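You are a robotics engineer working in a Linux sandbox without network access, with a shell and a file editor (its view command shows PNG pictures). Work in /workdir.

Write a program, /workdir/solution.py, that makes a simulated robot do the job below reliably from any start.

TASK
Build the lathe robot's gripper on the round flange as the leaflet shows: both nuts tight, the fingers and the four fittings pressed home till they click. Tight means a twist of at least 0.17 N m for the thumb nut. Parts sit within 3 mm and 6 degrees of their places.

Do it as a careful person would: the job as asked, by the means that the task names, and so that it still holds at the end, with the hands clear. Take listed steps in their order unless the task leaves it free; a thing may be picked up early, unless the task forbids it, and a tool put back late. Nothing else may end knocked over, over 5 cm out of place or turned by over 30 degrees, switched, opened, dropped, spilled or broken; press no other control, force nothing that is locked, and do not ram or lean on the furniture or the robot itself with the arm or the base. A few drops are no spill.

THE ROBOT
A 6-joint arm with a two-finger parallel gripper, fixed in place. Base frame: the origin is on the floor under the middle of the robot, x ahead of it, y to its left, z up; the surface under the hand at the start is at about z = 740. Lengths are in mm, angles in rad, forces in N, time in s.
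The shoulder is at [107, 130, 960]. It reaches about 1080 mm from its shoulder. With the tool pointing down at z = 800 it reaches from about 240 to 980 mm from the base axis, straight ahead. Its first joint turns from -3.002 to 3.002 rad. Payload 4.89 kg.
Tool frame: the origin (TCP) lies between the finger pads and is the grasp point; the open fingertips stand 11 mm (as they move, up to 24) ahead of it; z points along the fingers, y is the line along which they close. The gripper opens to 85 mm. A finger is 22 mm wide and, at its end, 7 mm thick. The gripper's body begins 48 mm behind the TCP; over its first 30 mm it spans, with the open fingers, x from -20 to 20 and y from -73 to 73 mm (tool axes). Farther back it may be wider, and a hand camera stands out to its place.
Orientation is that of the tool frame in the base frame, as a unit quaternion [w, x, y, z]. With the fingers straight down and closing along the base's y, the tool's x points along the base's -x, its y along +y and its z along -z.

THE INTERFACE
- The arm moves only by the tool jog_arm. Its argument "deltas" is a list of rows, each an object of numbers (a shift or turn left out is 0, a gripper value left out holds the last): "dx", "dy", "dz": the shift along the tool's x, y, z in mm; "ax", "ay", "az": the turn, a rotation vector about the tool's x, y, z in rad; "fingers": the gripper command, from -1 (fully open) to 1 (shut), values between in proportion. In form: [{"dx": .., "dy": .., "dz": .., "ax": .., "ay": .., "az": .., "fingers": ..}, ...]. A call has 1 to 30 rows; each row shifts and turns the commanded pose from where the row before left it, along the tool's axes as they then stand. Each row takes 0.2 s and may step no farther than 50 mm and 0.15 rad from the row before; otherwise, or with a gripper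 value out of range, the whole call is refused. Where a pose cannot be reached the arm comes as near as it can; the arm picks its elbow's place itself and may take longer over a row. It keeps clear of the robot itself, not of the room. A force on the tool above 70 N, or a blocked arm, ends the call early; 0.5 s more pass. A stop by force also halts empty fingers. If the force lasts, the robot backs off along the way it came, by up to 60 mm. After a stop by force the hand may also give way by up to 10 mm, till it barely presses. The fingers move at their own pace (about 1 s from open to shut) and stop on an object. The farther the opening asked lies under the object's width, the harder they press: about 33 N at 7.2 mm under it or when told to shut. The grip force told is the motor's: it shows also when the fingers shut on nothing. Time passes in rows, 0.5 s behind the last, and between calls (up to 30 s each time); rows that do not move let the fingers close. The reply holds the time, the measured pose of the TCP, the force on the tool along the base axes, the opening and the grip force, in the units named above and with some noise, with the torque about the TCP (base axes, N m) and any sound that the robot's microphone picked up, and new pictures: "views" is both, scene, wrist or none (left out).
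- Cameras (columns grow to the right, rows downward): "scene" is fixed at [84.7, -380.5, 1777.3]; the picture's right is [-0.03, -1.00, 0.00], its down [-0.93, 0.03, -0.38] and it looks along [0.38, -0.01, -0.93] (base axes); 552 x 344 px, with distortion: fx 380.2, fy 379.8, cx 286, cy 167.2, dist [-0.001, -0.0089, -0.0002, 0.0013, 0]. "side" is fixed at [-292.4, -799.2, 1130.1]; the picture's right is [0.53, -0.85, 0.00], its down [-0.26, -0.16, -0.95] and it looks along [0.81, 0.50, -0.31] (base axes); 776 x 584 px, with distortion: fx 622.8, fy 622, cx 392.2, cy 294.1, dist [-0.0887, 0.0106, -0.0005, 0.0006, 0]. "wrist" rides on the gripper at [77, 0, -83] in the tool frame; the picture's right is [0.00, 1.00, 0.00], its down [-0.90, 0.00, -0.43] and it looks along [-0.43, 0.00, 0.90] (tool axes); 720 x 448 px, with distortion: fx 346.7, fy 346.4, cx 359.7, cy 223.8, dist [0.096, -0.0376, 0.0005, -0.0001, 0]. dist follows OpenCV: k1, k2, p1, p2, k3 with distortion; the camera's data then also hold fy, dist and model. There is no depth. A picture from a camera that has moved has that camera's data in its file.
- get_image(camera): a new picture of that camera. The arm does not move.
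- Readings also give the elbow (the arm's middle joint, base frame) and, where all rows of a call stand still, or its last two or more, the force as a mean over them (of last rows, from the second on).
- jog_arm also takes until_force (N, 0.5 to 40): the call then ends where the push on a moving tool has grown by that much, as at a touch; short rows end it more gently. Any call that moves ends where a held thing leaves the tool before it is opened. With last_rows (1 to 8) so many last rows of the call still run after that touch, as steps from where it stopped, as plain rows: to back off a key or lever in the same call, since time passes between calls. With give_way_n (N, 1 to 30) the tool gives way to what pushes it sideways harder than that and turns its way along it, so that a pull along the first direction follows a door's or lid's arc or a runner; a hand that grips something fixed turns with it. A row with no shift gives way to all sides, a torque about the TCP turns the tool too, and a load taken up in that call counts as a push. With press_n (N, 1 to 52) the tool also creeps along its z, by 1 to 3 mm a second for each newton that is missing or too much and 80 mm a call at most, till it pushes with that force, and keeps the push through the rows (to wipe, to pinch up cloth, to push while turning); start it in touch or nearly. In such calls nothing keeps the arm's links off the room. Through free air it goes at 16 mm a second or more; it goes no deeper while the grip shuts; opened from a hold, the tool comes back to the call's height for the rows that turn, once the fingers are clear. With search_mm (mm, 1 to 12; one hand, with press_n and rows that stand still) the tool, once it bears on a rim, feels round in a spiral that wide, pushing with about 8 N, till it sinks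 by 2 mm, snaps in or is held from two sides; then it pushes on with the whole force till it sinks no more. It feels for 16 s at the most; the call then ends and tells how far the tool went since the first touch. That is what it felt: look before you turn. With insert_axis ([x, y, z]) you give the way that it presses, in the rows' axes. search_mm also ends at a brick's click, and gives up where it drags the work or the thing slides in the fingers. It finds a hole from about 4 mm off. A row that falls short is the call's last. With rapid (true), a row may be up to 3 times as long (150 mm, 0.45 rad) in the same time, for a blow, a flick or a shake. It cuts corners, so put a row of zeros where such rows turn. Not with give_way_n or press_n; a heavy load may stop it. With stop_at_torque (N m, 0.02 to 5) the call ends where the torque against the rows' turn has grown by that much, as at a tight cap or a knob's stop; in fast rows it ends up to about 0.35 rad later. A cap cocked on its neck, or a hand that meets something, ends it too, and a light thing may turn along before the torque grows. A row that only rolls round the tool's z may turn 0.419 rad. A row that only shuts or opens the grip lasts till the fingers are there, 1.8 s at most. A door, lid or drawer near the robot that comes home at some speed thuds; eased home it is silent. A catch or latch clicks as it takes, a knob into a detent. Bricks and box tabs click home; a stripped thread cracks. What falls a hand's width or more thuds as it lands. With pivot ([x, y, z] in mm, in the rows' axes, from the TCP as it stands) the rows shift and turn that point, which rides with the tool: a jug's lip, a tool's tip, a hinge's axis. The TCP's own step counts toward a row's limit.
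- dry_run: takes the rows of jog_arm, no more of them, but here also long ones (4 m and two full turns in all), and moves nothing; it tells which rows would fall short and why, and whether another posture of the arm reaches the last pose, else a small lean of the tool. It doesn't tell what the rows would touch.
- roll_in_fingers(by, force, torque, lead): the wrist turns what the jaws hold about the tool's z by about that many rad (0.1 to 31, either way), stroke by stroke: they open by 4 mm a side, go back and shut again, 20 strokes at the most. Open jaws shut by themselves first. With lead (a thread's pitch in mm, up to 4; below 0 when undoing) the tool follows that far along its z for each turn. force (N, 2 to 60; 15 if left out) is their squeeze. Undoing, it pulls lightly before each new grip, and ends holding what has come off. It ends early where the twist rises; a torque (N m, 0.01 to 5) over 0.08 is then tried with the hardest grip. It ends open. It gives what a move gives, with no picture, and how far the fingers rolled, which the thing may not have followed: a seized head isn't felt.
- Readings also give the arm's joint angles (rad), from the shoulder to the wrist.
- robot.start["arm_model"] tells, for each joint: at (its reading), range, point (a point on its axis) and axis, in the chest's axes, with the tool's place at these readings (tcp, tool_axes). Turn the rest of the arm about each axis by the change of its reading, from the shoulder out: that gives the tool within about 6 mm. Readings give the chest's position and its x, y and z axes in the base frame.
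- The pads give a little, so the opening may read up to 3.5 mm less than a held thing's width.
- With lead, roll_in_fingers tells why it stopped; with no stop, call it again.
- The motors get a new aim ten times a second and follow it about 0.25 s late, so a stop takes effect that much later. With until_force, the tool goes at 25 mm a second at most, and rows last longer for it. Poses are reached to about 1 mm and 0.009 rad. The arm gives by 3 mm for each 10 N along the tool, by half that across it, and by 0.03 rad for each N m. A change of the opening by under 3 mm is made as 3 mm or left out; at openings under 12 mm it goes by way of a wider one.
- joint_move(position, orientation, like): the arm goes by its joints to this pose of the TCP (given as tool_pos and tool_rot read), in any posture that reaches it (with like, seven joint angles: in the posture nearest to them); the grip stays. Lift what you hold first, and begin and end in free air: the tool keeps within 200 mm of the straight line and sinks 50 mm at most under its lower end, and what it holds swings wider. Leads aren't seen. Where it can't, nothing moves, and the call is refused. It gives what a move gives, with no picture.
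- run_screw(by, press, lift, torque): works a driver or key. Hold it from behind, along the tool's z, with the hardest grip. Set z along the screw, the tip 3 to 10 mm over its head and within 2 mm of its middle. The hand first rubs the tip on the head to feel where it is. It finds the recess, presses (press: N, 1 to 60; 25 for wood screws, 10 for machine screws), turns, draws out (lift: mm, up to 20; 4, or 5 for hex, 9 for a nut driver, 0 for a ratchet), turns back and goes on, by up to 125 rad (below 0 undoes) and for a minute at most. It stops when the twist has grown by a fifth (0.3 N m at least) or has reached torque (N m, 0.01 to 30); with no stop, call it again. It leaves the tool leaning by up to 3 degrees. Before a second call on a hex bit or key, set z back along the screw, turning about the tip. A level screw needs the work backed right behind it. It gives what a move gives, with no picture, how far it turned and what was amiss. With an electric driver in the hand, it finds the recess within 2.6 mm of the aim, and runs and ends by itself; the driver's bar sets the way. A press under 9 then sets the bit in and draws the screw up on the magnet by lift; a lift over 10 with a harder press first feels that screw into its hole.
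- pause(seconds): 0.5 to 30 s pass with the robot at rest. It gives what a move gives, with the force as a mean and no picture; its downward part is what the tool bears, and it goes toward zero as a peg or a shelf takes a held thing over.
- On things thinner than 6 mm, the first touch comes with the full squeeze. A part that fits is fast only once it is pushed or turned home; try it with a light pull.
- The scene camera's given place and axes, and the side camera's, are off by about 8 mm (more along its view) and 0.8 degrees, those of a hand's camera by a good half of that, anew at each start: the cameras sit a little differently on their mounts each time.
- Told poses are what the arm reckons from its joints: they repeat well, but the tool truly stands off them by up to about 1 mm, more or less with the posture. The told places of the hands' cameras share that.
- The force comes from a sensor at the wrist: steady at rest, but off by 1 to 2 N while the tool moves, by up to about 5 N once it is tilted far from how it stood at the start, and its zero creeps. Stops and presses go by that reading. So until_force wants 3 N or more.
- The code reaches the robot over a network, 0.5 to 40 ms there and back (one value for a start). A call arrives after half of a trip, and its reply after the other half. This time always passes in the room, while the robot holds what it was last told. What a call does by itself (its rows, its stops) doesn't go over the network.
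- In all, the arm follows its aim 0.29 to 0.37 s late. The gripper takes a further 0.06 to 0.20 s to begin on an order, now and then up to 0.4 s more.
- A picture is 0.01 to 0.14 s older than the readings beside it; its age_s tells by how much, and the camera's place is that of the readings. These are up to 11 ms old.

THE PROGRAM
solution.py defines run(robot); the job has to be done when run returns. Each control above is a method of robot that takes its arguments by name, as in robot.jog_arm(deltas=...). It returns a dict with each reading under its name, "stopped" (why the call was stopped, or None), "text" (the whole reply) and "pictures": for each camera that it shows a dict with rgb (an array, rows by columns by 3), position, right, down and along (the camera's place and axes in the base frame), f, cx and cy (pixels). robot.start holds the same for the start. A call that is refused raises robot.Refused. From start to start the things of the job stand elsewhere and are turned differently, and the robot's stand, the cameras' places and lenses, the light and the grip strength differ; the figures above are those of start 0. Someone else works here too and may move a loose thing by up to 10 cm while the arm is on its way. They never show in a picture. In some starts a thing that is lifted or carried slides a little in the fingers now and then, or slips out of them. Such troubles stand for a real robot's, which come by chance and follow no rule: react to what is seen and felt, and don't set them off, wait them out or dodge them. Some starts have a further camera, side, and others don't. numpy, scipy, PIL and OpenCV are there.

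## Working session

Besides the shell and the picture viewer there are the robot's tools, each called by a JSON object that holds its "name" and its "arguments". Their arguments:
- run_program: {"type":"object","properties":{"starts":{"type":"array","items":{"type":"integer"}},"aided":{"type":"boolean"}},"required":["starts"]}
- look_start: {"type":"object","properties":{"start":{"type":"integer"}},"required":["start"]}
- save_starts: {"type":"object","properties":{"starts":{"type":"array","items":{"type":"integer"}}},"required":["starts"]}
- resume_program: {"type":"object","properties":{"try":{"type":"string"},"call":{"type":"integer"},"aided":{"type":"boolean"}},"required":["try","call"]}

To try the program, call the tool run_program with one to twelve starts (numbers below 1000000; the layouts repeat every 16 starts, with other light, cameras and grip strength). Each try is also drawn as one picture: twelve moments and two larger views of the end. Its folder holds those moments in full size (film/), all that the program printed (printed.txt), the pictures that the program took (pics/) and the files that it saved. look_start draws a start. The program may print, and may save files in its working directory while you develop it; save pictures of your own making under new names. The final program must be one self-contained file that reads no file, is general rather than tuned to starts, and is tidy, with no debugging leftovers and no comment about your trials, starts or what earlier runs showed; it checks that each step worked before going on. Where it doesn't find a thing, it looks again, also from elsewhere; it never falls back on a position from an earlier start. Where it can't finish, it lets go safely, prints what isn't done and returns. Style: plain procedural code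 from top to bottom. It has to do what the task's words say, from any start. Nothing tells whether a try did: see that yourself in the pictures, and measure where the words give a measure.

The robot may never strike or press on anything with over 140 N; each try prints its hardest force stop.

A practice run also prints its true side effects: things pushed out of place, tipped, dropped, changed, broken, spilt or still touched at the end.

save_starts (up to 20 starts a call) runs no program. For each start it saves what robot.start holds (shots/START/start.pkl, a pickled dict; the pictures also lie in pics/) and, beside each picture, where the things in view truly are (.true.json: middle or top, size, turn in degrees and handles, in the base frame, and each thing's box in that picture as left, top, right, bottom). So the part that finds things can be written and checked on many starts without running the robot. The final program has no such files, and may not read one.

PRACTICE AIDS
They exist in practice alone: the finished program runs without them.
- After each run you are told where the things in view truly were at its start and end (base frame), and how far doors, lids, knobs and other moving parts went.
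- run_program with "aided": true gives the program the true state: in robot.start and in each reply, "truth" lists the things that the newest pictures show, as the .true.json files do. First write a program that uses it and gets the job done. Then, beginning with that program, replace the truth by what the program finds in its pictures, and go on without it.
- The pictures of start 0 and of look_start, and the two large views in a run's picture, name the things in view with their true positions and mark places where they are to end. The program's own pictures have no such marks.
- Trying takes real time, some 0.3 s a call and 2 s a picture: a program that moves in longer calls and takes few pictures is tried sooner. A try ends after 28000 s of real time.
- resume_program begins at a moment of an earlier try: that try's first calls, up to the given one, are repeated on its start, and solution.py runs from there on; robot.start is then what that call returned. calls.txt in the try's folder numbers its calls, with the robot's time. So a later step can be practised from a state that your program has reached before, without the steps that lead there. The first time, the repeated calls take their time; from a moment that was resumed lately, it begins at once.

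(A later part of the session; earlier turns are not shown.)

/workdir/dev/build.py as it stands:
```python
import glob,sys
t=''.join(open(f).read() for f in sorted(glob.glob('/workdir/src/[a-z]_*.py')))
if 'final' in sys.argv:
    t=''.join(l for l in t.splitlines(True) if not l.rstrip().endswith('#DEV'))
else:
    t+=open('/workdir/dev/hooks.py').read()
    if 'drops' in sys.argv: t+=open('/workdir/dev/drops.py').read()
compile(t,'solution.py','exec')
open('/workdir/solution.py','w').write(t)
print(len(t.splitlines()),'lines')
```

```bash
cd /workdir; cat src/d_scene.py
```

```text
# ---------------------------------------------------------------- finding the things on the table

def colour_at(view, colour):
    """Where the view shows this colour."""
    if 'labels' not in view:
        tint = chroma(cv2.GaussianBlur(view['rgb'], (0, 0), 0.8)) - S['white']
        view['labels'] = norm(tint[:, :, None] - np.array(list(COLOURS.values()), np.float32), axis=3).argmin(2).astype(np.uint8)
    return (view['labels'] == list(COLOURS).index(colour)) & (view['clear'] > 0)


def grown(mask, pixels):
    return cv2.dilate(np.uint8(mask), np.ones((2 * pixels + 1,) * 2, np.uint8)) > 0


def outline(view, kind, pose, margin=0):
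    """The pixels that a thing covers."""
    mask = np.zeros_like(view['clear'])
    for low, high in SHAPES[kind]['solids']:
        points = np.vstack([low + (high - low) * s for s in np.linspace(0, 1, 12 if kind == 'leaflet' else 2)])
        if kind == 'leaflet':
            points = np.vstack([points + (np.roll(points, 1, 0) - points) * s for s in np.linspace(0, 1, 12)])
        points = apply(pose, points)
        points = points[(points - view['cam'][:3, 3]) @ view['cam'][:3, 2] > 10]
        if len(points) > 2:
            fill(mask, project(view, view['cam'], points))
    return grown(mask, margin)


def bare_table(views, x, y):
    """Over a grid in the flange's frame: its points, where some view shows bare table, and where only something else."""
    grid = np.dstack([*np.meshgrid(x, y), np.full((len(y), len(x)), -FLANGE_HEIGHT)])
    seen, bare = np.zeros(grid.shape[:2], bool), np.zeros(grid.shape[:2], bool)
    for view in views:
        uv = project(view, view['cam'], apply(S['flange'], grid.reshape(-1, 3)))
        inside = in_sight(view, uv).reshape(len(y), -1)
        seen |= inside
        bare |= inside & (sample(np.float32(colour_at(view, 'table')), uv.reshape(len(y), -1, 2)) > 0.5)
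    return grid, bare, seen & ~bare


def find_leaflet(views):
    """The leaflet stands where a strip as long as it is hides the table, behind the flange."""
    step = 5.0
    grid, bare, hidden = bare_table(views, np.arange(-600, 601, step), np.arange(100, 460, step))
    evidence = np.float32(hidden) - bare
    best, pose = 0.3, None
    for yaw in np.radians(np.arange(-30, 31, 1.0)):
        s = np.arange(-260, 261, step)
        a, b = (np.dstack(np.meshgrid(s, s)) @ turn([0, 0, yaw])[:2, :2]).transpose(2, 0, 1)
        inside = (abs(a) < 216) & (b > 0) & (b < 50)
        kernel = np.float32(np.where(inside, 1, -1.0 * ((abs(a) < 250) & (b > -40) & (b < 50))))
        score = cv2.filter2D(evidence, -1, kernel / abs(kernel).sum(), borderType=cv2.BORDER_CONSTANT)
        k = np.unravel_index(score.argmax(), score.shape)
        if score[k] > best:
            best, pose = score[k], S['flange'] @ upright(*grid[k], yaw)
    return pose


def note_table(views):
    """Note the table's edges, but for the far one, which may be out of sight, and a grid of spots that lie well inside them."""
    grid, bare, _ = bare_table(views, np.arange(-800, 801, 5.0), np.arange(-450, 551, 5.0))
    _, labels, sizes, _ = cv2.connectedComponentsWithStats(cv2.erode(np.uint8(bare), np.ones((3, 3), np.uint8)))
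    grid = apply(S['flange'], grid)
    top = np.float32(grid[labels == 1 + sizes[1:, 4].argmax()][:, :2])
    S['edges'] = ConvexHull(cv2.boxPoints(cv2.minAreaRect(top))).equations
    S['spots'] = grid[::4, ::4][inside_table(grid[::4, ::4]) > 90]
    S['edges'] = S['edges'][S['edges'][:, :2] @ S['flange'][:2, 1] < 0.7]


def inside_table(points):
    """How far points lie inside the table's edges."""
    return -(points[..., :2] @ S['edges'][:, :2].T + S['edges'][:, 2]).max(-1)


def over_table(view):
    """The pixels that have the table top behind them."""
    if 'table' not in view:
        h, w = view['clear'].shape
        uv = np.dstack(np.meshgrid(np.arange(4, w, 8), np.arange(4, h, 8)))
        view['table'] = cv2.resize(inside_table(ground(view, uv, S['table'])).reshape(len(uv), -1), (w, h)) > 0
    return view['table']


def middle_of(thing):
    return apply(thing['pose'], [0, 0, SHAPES[thing['kind']]['top'] / 2])


def cloud_of(kind, pose):
    return apply(pose, SHAPES[kind]['cloud'])


def loose(kind=None):
    return [t for t in S['things'] if not t.get('fixed') and kind in (None, t['kind'])]


def nearest(kind, point, within=np.inf):
    things = [t for t in loose(kind) if norm((middle_of(t) - point)[:2]) < within]
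    return min(things, key=lambda t: norm((middle_of(t) - point)[:2]), default=None)


def missing(kind):
    return sum(t['kind'] == kind for t in S['things']) < (PARTS[kind][0] if kind in PARTS else 1)


def forget(thing):
    S['things'] = [t for t in S['things'] if t is not thing]


def shown(view, kind, pose):
    """The share of a thing that lies in the view, clear of the fingers."""
    return in_sight(view, project(view, view['cam'], cloud_of(kind, pose)[::3])).mean()


def tinted(view, kind, pose, colour):
    """The share of a thing's outline that the view shows in this colour."""
    mask = outline(view, kind, pose) & (view['clear'] > 0)
    return colour_at(view, colour)[mask].sum() / (mask.sum() + 1)


def patches(view, colour):
    """The patches of a colour that lie on the table and belong to no known thing: their masks, middles (pixels) and areas (mm2)."""
    free = colour_at(view, colour) & over_table(view)
    for thing in S['things']:
        key = thing['kind'], thing['pose'].tobytes()
        if key not in view:
            view[key] = np.packbits(outline(view, thing['kind'], thing['pose'], 8 if thing['kind'] == 'leaflet' else 3))
        free = free & (np.unpackbits(view[key], count=free.size).reshape(free.shape) == 0)
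    free = cv2.morphologyEx(np.uint8(free), cv2.MORPH_OPEN, np.ones((4, 4), np.uint8))
    count, labels, _, middles = cv2.connectedComponentsWithStats(np.uint8(grown(free, 3)))
    for i in range(1, count):
        mask = (labels == i) & (free > 0)
        sight = ground(view, middles[i], S['table'] + 15)[0] - view['cam'][:3, 3]
        area = mask.sum() * ((sight @ view['cam'][:3, 2]) / view['K'][0, 0]) ** 2
        if 60 < area < 14000 and norm(sight) < 520 and colour_at(view, 'table')[grown(mask, 6) & ~grown(mask, 4)].mean() > 0.25:
            yield mask, middles[i], area


def cut_off(view, mask):
    rim = grown(mask, 3)
    return bool(not (view['clear'] & over_table(view))[rim].all() or rim[[0, -1]].any() or rim[:, [0, -1]].any())


def explain(views, view, mask, middle, kind, rest):
    """How well a patch is explained by a thing that rests in a given way: a mark from 0 to 1, and the thing's pose."""
    cloud, colour = cloud_of(kind, rest), PARTS[kind][1] if kind in PARTS else 'wood'
    length, height = np.ptp(cloud[:, :2], axis=0).max(), cloud[:, 2].max()
    alike = 1 if abs(rest[2, 2]) < 0.99 else PARTS[kind][2] if kind in PARTS else 2
    spot = ground(view, middle, S['table'] + 0.65 * height)[0]
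    yaws = np.linspace(0, 2 * np.pi / alike, int(np.clip(0.75 * length, 24, 60) / alike), endpoint=False) if alike else [0]
    tries = [upright(*spot[:2], S['table'], yaw) @ rest for yaw in yaws]
    others = [v for v in views if v is not view and shown(v, kind, tries[0]) > 0.9 and tinted(v, kind, tries[0], colour) > 0.1]
    chosen = [view] + sorted(others, key=lambda v: norm(v['cam'][:3, 3] - spot))[:2]
    large, results = length > 100, []
    if large:
        tries = [frame(T[:3, 3], turn([0, 0, yaw]) @ T[:3, :3]) for T in search(SHAPES[kind], chosen, tries, 36, 3)[:3]
                 for yaw in np.radians((-3, -1.5, 0, 1.5, 3))]
    for pose in search(SHAPES[kind], chosen, tries, *((10, 1) if large else (14, 1.4)))[:2 if large else 5]:
        pose, found = fit_on_table(SHAPES[kind], chosen, pose, (4, 3, 2, 2) if large else (3, 2, 2))
        inside = outline(view, kind, pose)
        mark = found * grown(inside, 1)[mask].mean() * min(1, 4 * mask.sum() / (inside.sum() + 1))
        results.append((mark * min(1, max(shown(v, kind, pose) for v in chosen) / 0.7), pose))
    return max(results, key=lambda r: r[0])


def identify(views, view, mask, middle, kinds, thorough):
    """The thing, of these kinds, that explains a patch best. Standing things, and kinds that are still missing, are preferred."""
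    things = []
    for fallen in (False, True):
        for kind in kinds:
            doubt = 0.06 * (not missing(kind)) + (0.12 if kind in PLATES else 0.04) * fallen
            for rest in FALLEN.get(kind, []) if fallen else [np.eye(4)]:
                mark, pose = explain(views, view, mask, middle, kind, rest)
                things.append(dict(kind=kind, pose=pose, mark=mark - doubt, fixed=kind == 'rack'))
        best = max(things, key=lambda t: t['mark'])
        if best['mark'] > (0.68 if thorough else 0.5):
            break
    S.setdefault('ranks', []).append(sorted(things, key=lambda t: -t['mark'])[:3])  #DEV
    return best


def take_stock(views, target=None):
    """Add to the known things whatever lies unexplained in these views; what lies near the target gets most care."""
    for large in (True, False):
        for colour in list(COLOURS)[1:]:
            kinds = [k for k in PARTS if PARTS[k][1] == colour and (k in PLATES) == large] + ['rack'] * (large and colour == 'wood')
            kinds = [k for k in kinds if sum(t['kind'] == k and t.get('fixed', False) for t in S['things']) < PARTS.get(k, [1])[0]]
            tried = []
            while kinds:
                todo = [(cut_off(view, mask), -area, i, mask, middle) for i, view in enumerate(views)
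                        for mask, middle, area in patches(view, colour)
                        if (area > 2000 if large else area < 2400) and (i, *middle.round()) not in tried]
                if not todo:
                    break
                _, _, i, mask, middle = min(todo, key=lambda p: p[:3])
                tried.append((i, *middle.round()))
                thorough = target is not None and norm(ground(views[i], middle, target[2])[0] - target) < 40
                thing = identify(views, views[i], mask, middle, kinds, thorough)
                if thing['mark'] > 0.33:
                    S['things'].append(thing)
        if large:
            look_in_rack(views)


def look_in_rack(views):
    """Find out which of the missing fittings stand in the rack's holes."""
    for pose in [t['pose'] @ frame([x, 0, 5]) for t in S['things'] if t['kind'] == 'rack' for x in RACK_HOLES]:
        things = []
        for kind in [k for k in PORTS if all(t['kind'] != k for t in S['things']) and not nearest(None, pose[:3, 3], 5)]:
            chosen = [v for v in views if shown(v, kind, pose) > 0.9]
            tint = max([tinted(v, kind, pose, PARTS[kind][1]) for v in chosen], default=0)
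            things.append(dict(kind=kind, pose=pose, mark=fit_on_table(SHAPES[kind], chosen, pose, (2, 2))[1] + min(tint, 0.2)))
        S['things'] += [t for t in sorted(things, key=lambda t: t['mark'])[-1:] if t['mark'] > 0.56]


def review(views, target=None):
    """Bring the known things up to date with the last of these views. The target is identified anew in any case."""
    view, doubted = views[-1], []
    for thing in [t for t in loose() if not t.get('stray')]:
        kind, pose = thing['kind'], thing['pose']
        if thing is target or (shown(view, kind, pose) > 0.9 and norm(pose[:3, 3] - view['cam'][:3, 3]) < 450
                               and fit_on_table(SHAPES[kind], [view], pose, (4, 2))[1] < 0.3):
            doubted.append(thing)
            forget(thing)
    take_stock(views, target and middle_of(target))
    for thing in doubted:
        if thing is not target and not nearest(None, middle_of(thing), 20):
            if tinted(view, thing['kind'], thing['pose'], 'table') < (0.8 if PARTS[thing['kind']][1] == 'grey' else 0.6):
                S['things'].append(thing)


# ---------------------------------------------------------------- finding a part that leans, or lies on the work

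def changed(before, after):
    """How much each pixel of a view differs from an earlier view that was taken from the same stand (0 to 1)."""
    h, w = after['clear'].shape
    there = project(before, before['cam'], ground(after, np.dstack(np.meshgrid(range(w), range(h))), S['flange'][2, 3]))
    old, new = (np.log(cv2.GaussianBlur(rgb, (0, 0), 0.8) + 15) for rgb in (sample(before['rgb'], there.reshape(h, w, 2)), after['rgb']))
    new -= np.median(new - old, (0, 1))
    change = np.maximum(new - cv2.dilate(old, None), cv2.erode(old, None) - new).max(2)
    return np.float32(np.clip(change / 0.3, 0, 1) * after['clear'] * before['clear'])


def changed_spots(kind, befores, afters):
    """The places on and round the flange that have changed in both of two views, the plainest first."""
    grid = np.moveaxis(np.mgrid[-150:151:3, -150:151:3, -30:130:3], 0, -1)
    points, size = apply(S['flange'], grid.reshape(-1, 3)), np.ptp(SHAPES[kind]['cloud'], axis=0).max()
    changes = [sample(changed(before, after), project(after, after['cam'], points).reshape(len(grid), -1, 2)).reshape(grid.shape[:3])
               for before, after in zip(befores, afters)]
    both, either = (cv2.GaussianBlur(pick(*changes), (0, 0), size / 9, borderType=cv2.BORDER_CONSTANT) for pick in (np.minimum, np.maximum))
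    score, spots = ((both / (either + 0.05)) ** 2 * np.sqrt(both) * (1 - norm(grid[..., :2], axis=3) / 200)).ravel(), []
    while score.max() > 0.04 and len(spots) < 3:
        spots.append(points[score.argmax()])
        log('changed', apply(inv(S['flange']), spots[-1]), score.max())  #DEV
        score[norm((points - spots[-1]) * [1, 1, 0.3], axis=1) < size] = 0
    return spots


def attitudes(kind, step):
    """Turns about a step apart that cover all the ways in which a part can lie."""
    spins = np.arange(0, 2 * np.pi / PARTS[kind][2], step) if PARTS[kind][2] else [0]
    tilts = np.linspace(0, np.pi, 2 * int(np.pi / step / 2) + 3)
    return [turn([0, 0, yaw]) @ turn([0, tilt, 0]) @ turn([0, 0, spin - yaw]) for tilt in tilts for spin in spins
            for yaw in np.linspace(0, 2 * np.pi, int(2 * np.pi * np.sin(tilt) / step) + 1, endpoint=False)]


def new_edges(view):
    """The view for a coarse search: its edges are widened, and those of the known things count for nothing."""
    known = np.zeros_like(view['clear'])
    for thing in S['things']:
        u, v = np.int32(seen_edges(SHAPES[thing['kind']], view, inv(thing['pose']) @ view['cam'])[1].round()).T
        known[v, u] = 1
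    maps = np.where(grown(known, 2), np.minimum(edge_maps(view), CHANCE), edge_maps(view))
    return dict(view, maps=np.array([cv2.GaussianBlur(cv2.dilate(m, None), (0, 0), 1.5) - 0.08 for m in maps]))


def any_pose(kind, views, spot):
    """The pose, however it is turned, in which a part near this spot fits the views best, and the share of its edges found."""
    model, foot, coarse = SHAPES[kind], frame(-UP * SHAPES[kind]['top'] / 2), [new_edges(view) for view in views]
    step, shifts = (0.19, (20, 4, 16)) if kind in PLATES else (0.33, (10, 2.5, 12.5))
    results = []
    for start in search(model, coarse, [frame(spot, R) @ foot for R in attitudes(kind, step)], *shifts)[:50]:
        middle = start @ inv(foot)
        x, found = fit(model, views, lambda x: [inv(middle @ nudge(x) @ foot) @ v['cam'] for v in views], np.zeros(6), (8, 6, 4, 3, 2, 2), 1.0)
        pose = middle @ nudge(x) @ foot
        length = sum(seen_edges(model, view, inv(pose) @ view['cam'])[3].sum() for view in views)
        results.append(((found - CHANCE) * length, pose, found))
    return max(results, key=lambda r: r[0])[1:]


def exposed(view, thing):
    """The share of a thing that the view shows, and that no other thing hides."""
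    points = cloud_of(thing['kind'], thing['pose'])
    free = in_sight(view, project(view, view['cam'], points))
    for other in S['things']:
        if other is not thing:
            local = inv(other['pose'])
            free &= ~hidden_by(SHAPES[other['kind']]['hulls'], apply(local, view['cam'][:3, 3]), apply(local, points))
    return free.mean()
```

```bash
cd /workdir; cat src/c_vision.py
```

```text
# ---------------------------------------------------------------- pictures

def make_view(picture, width=None):
    """A picture with its camera. A width (the gripper's opening) marks it as the hand camera's."""
    axes = Rotation.from_matrix(np.c_[picture['right'], picture['down'], picture['along']]).as_matrix()
    rgb = cv2.GaussianBlur(np.asarray(picture['rgb'], np.float32), (0, 0), 0.6)
    view = dict(picture=picture, width=width, told=frame(picture['position'], axes), rgb=rgb, clear=np.ones(rgb.shape[:2], np.uint8),
                K=np.array([[picture['f'], 0, picture['cx']], [0, picture.get('fy', picture['f']), picture['cy']], [0, 0, 1]]),
                dist=np.array(picture.get('dist', np.zeros(5)), float))
    view['cam'] = view['told']
    if width is not None:
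        view['cam'] = view['told'] @ S['correction']
        for side in (-1, 1):
            for half_x, y0, y1, z0, z1 in finger_boxes(width):
                corners = np.array([[x, side * y, z] for x in (-half_x, half_x) for y in (y0, y1) for z in (max(z0, -60), z1)])
                fill(view['clear'], project(view, S['mount'] @ S['correction'], corners), 0)
    return view


def project(view, cam, points):
    p = (points - cam[:3, 3]) @ cam[:3, :3]
    x, y = np.clip(p[:, :2] / np.maximum(p[:, 2:], 1.0), -1.3, 1.3).T
    k1, k2, p1, p2, k3 = view['dist'][:5]
    r2 = x * x + y * y
    g = 1 + r2 * (k1 + r2 * (k2 + r2 * k3))
    bent = np.c_[x * g + 2 * p1 * x * y + p2 * (r2 + 2 * x * x), y * g + p1 * (r2 + 2 * y * y) + 2 * p2 * x * y]
    return bent * np.diag(view['K'])[:2] + view['K'][:2, 2]


def ground(view, uv, z):
    """The points at height z that these pixels show."""
    p = cv2.undistortPoints(np.array(uv, float).reshape(-1, 1, 2), view['K'], view['dist'])[:, 0]
    rays = np.c_[p, np.ones(len(p))] @ view['cam'][:3, :3].T
    return view['cam'][:3, 3] + rays * ((z - view['cam'][2, 3]) / np.minimum(rays[:, 2], -1e-3))[:, None]


def fill(mask, uv, value=1):
    cv2.fillConvexPoly(mask, cv2.convexHull(np.int32(np.round(uv * 16))), value, shift=4)


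def sample(image, uv):
    uv = np.asarray(uv, np.float32)
    return cv2.remap(image, uv[..., 0], uv[..., 1], cv2.INTER_LINEAR, borderMode=cv2.BORDER_REPLICATE)


def in_sight(view, uv, border=4):
    h, w = view['clear'].shape
    u, v = np.round(uv).astype(int).T
    inside = (u >= border) & (v >= border) & (u < w - border) & (v < h - border)
    return inside & (view['clear'][np.clip(v, 0, h - 1), np.clip(u, 0, w - 1)] > 0)


def chroma(rgb):
    """Red over green and blue over green, as logarithms: light and shade drop out, a colour cast only shifts them."""
    t = np.log(rgb + 6)
    return np.stack([t[..., 0] - t[..., 1], t[..., 2] - t[..., 1]], -1)


# ---------------------------------------------------------------- fitting shapes to the edges in pictures

CHANCE = 0.2  # the share of a shape's edges that is found in a wrong place, too


def hidden_by(hulls, eye, points):
    hidden = np.zeros(len(points), bool)
    for normals, offsets in hulls:
        rate = (points - eye) @ normals.T
        t = (offsets - 0.25 - normals @ eye) / np.where(rate == 0, 1e-9, rate)
        hidden |= np.where(rate < 0, t, 0).max(1) < np.where(rate >= 0, t, 1).min(1)
    return hidden


def seen_edges(model, view, cam):
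    """The edge points that a camera (its pose in the model's frame) sees, their pixels, normals and lengths there."""
    e = model['edges']
    sight = cam[:3, 3] - e[:, :3]
    first, second = (e[:, 6:9] * sight).sum(1) > 0, (e[:, 9:12] * sight).sum(1) > 0
    e = e[np.where(e[:, 12] > 0, first | second, first != second)]
    e = e[~hidden_by(model['hulls'], cam[:3, 3], e[:, :3])]
    uv = project(view, cam, e[:, :3])
    along = project(view, cam, e[:, :3] + e[:, 3:6]) - uv
    size = norm(along, axis=1) + 1e-9
    ok = in_sight(view, uv)
    return e[ok, :3], uv[ok], (along[:, ::-1] * [-1, 1] / size[:, None])[ok], (size * e[:, 13])[ok]


def match_edges(view, uv, normal, reach):
    """How far along its normal the likeliest edge lies from each point (pixels), and how clear it is (0 to 1)."""
    s = np.arange(-reach - 1, reach + 1.01, 0.5)
    line = uv[:, None] + s[None, :, None] * normal[:, None]
    profile = sum(sample(view['rgb'], line + k * normal[:, None, ::-1] * [1, -1]) for k in (-1, 0, 1)) / 3
    slope = norm((profile[:, 2:] - profile[:, :-2]) / (profile.mean(1, keepdims=True) + 25), axis=2)
    middle, s = slope[:, 1:-1], s[2:-2]
    merit = ((middle >= slope[:, :-2]) & (middle >= slope[:, 2:])) * middle / (middle + 0.15) * np.exp(-0.8 * (s / reach) ** 2)
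    k = merit.argmax(1)
    a, b, c = (slope[np.arange(len(uv)), k + i] for i in range(3))
    offset = s[k] + 0.25 * np.clip((a - c) / (a - 2 * b + c - 1e-9), -1, 1)
    return offset, np.where(merit.max(1) > 0, b * b / (b * b + 0.06 ** 2), 0)


def fit(model, views, cameras, x, reaches=(6, 4, 3, 2, 2), prior=0.0):
    """Adjust x till the model's edges lie on those in the views; cameras(x) gives their poses in the model's frame.

    Returns x and the share of the model's edges that was found.
    """
    first = np.array(x, float)
    x, found = first.copy(), 0.0
    stiffness = np.eye(len(x)) * prior
    for reach in reaches:
        varied = [cameras(x + 0.01 * d) for d in np.eye(len(x))]
        rows = []
        for i, (view, cam) in enumerate(zip(views, cameras(x))):
            points, uv, normal, length = seen_edges(model, view, cam)
            if len(points) > 5:
                slopes = [((project(view, cams[i], points) - uv) * normal).sum(1) / 0.01 for cams in varied]
                rows.append(np.column_stack([*match_edges(view, uv, normal, reach), length, *slopes]))
        if not rows:
            return x, 0.0
        rows = np.vstack(rows)
        offset, weight, J = rows[:, 0], rows[:, 1] * rows[:, 2], rows[:, 3:]
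        step = np.zeros(len(x))
        for scale in (reach, reach / 2, reach / 4):
            w = weight / (1 + ((offset - J @ step) / scale) ** 2) ** 2
            step = np.linalg.solve(J.T @ (J * w[:, None]) + stiffness + 0.01 * np.eye(len(x)),
                                   J.T @ (w * offset) - stiffness @ (x - first))
        x += step
        found = (weight * np.exp(-(offset - J @ step) ** 2)).sum() / rows[:, 2].sum()
    return x, found


def fit_on_table(model, views, pose, reaches=(6, 4, 3, 2, 2)):
    """Slide and turn a thing on its support till it fits the views."""
    def posed(x):
        return upright(pose[0, 3] + x[0], pose[1, 3] + x[1], pose[2, 3], x[2] / 20) @ frame([0, 0, 0], pose[:3, :3])
    x, found = fit(model, views, lambda x: [inv(posed(x)) @ v['cam'] for v in views], np.zeros(3), reaches, prior=1.0)
    return posed(x), found


def edge_maps(view):
    """For each of eight directions, how clear an edge across it is at each pixel."""
    if 'maps' not in view:
        level = 8 * cv2.GaussianBlur(view['rgb'], (0, 0), 3) + 200
        gx, gy = (cv2.Sobel(view['rgb'], -1, *order) / level for order in ((1, 0), (0, 1)))
        a, b, size = (gx * gx - gy * gy).sum(2), 2 * (gx * gy).sum(2), (gx * gx + gy * gy).sum(2) + 1e-9
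        strength = np.sqrt(size) / (np.sqrt(size) + 0.08) * view['clear']
        view['maps'] = np.array([strength * (0.5 + (a * np.cos(t) + b * np.sin(t)) / size / 2) ** 3
                                 for t in np.arange(8) * np.pi / 4], np.float32)
    return view['maps']


def search(model, views, poses, radius, step, rise=0):
    """Slide each pose to where the model's edges agree best with the views. Returns the poses, the best first."""
    s = np.arange(-radius, radius + 0.1, step)
    shifts = np.array([(x, y, z) for x in s for y in s for z in np.arange(-rise, rise + 0.1, step)])
    results = []
    for pose in poses:
        total = np.zeros(len(shifts))
        for view in views:
            seen = seen_edges(model, view, inv(pose) @ view['cam'])
            stride = len(seen[0]) // 120 + 1
            points, uv, normal, length = (a[::stride] for a in seen)
            rates = np.array([project(view, view['cam'], apply(pose, points) + d) - uv for d in np.eye(3)])
            u, v = np.rint(uv + np.tensordot(shifts, rates, 1)).astype(int).transpose(2, 0, 1)
            k = np.rint(np.arctan2(normal[:, 1], normal[:, 0]) * 8 / np.pi).astype(int) % 8
            h, w = view['clear'].shape
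            total += (edge_maps(view)[k, np.clip(v, 0, h - 1), np.clip(u, 0, w - 1)] - CHANCE) @ length * stride
        results.append((total.max(), frame(shifts[total.argmax()]) @ pose))
    return [pose for _, pose in sorted(results, key=lambda r: -r[0])]


def spot_flange(view):
    """The flange's rough pose, from the four coloured rings round its ports, or None."""
    step, z = 3.0, S['table'] + FLANGE_HEIGHT
    s = np.arange(-1100, 1100, step)
    grid = np.dstack([*np.meshgrid(s, s, indexing='ij'), np.full((len(s), len(s)), z)])
    uv = project(view, view['cam'], grid.reshape(-1, 3))
    inside = in_sight(view, uv).reshape(len(s), -1)
    colour = chroma(sample(view['rgb'], uv.reshape(len(s), -1, 2)))
    around = [(cv2.medianBlur(np.uint8(np.clip(c * 100 + 128, 0, 255)), 15) - 128.0) / 100 for c in cv2.split(colour)]
    red, blue = (cv2.GaussianBlur(c, (0, 0), 1.5) - a for c, a in zip(cv2.split(colour), around))
    signs = {'orange fitting': np.minimum(red, -blue), 'brass nozzle': -blue - red,
             'red valve': red + blue / 2, 'blue valve': 1.5 * np.minimum(blue, -red)}
    best, pose = 0.08, None
    for yaw in np.radians(np.arange(0, 360, 5)):
        shifts = -np.round(np.array(list(PORTS.values())) @ turn([0, 0, yaw])[:2, :2].T / step).astype(int)
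        score = np.min([np.roll(signs[name] * inside, shift, (0, 1)) for name, shift in zip(PORTS, shifts)], 0)
        k = np.unravel_index(score.argmax(), score.shape)
        if score[k] > best:
            best, pose = score[k], upright(*grid[k], yaw)
    return pose




def calibrate(views, flange):
    """Find the flange's pose and how the hand camera sits on its mount, from views of the rings from all round."""
    middles = np.array([(x, y, 0.0) for x, y in PORTS.values()])
    pixels = []
    for view in views:
        tries = [flange @ upright(0, 0, 0, yaw) for yaw in np.radians([-4, -2, 0, 2, 4])]
        pose, _ = fit_on_table(RINGS, [view], search(RINGS, [view], tries, 27, 1.5)[0])
        pixels.append(project(view, view['cam'], apply(pose, middles)))

    def cameras(x):
        return [inv(flange @ upright(*x[:3], x[3] / 50)) @ view['told'] @ nudge(x[4:]) for view in views]

    def misses(x):
        return np.ravel([project(view, cam, middles) - uv for view, cam, uv in zip(views, cameras(x), pixels)])

    x, found = fit(RINGS, views, cameras, least_squares(misses, np.zeros(10), loss='soft_l1').x, (4, 3, 2, 2))
    return flange @ upright(*x[:3], x[3] / 50), nudge(x[4:]), found
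```

```bash
cd /workdir; python dev/build.py; grep -c "deliberate\|DROPPED" solution.py; cat dev/ev.sh
```

```text
1833 lines
0
#!/bin/bash
# events of a run batch: ev.sh 014
for d in /workdir/runs/$1_start*; do echo "== $(basename $d)"; grep "SLIPPED\|GONE\|SHIFT\|DRAG\|RETRY\|NOT AS\|TAKE AGAIN\|NO CLICK\|BAD WIDTH\|END\|TROUBLE\|PUT BACK\|ON THE WAY\|DROP\|DRAW\|COLLECT\|Error" $d/log.txt | tr -s ' ' | cut -c1-110 | uniq -c | sed 's/^ *1 //; s/^ *//' | paste -sd';'; done
```

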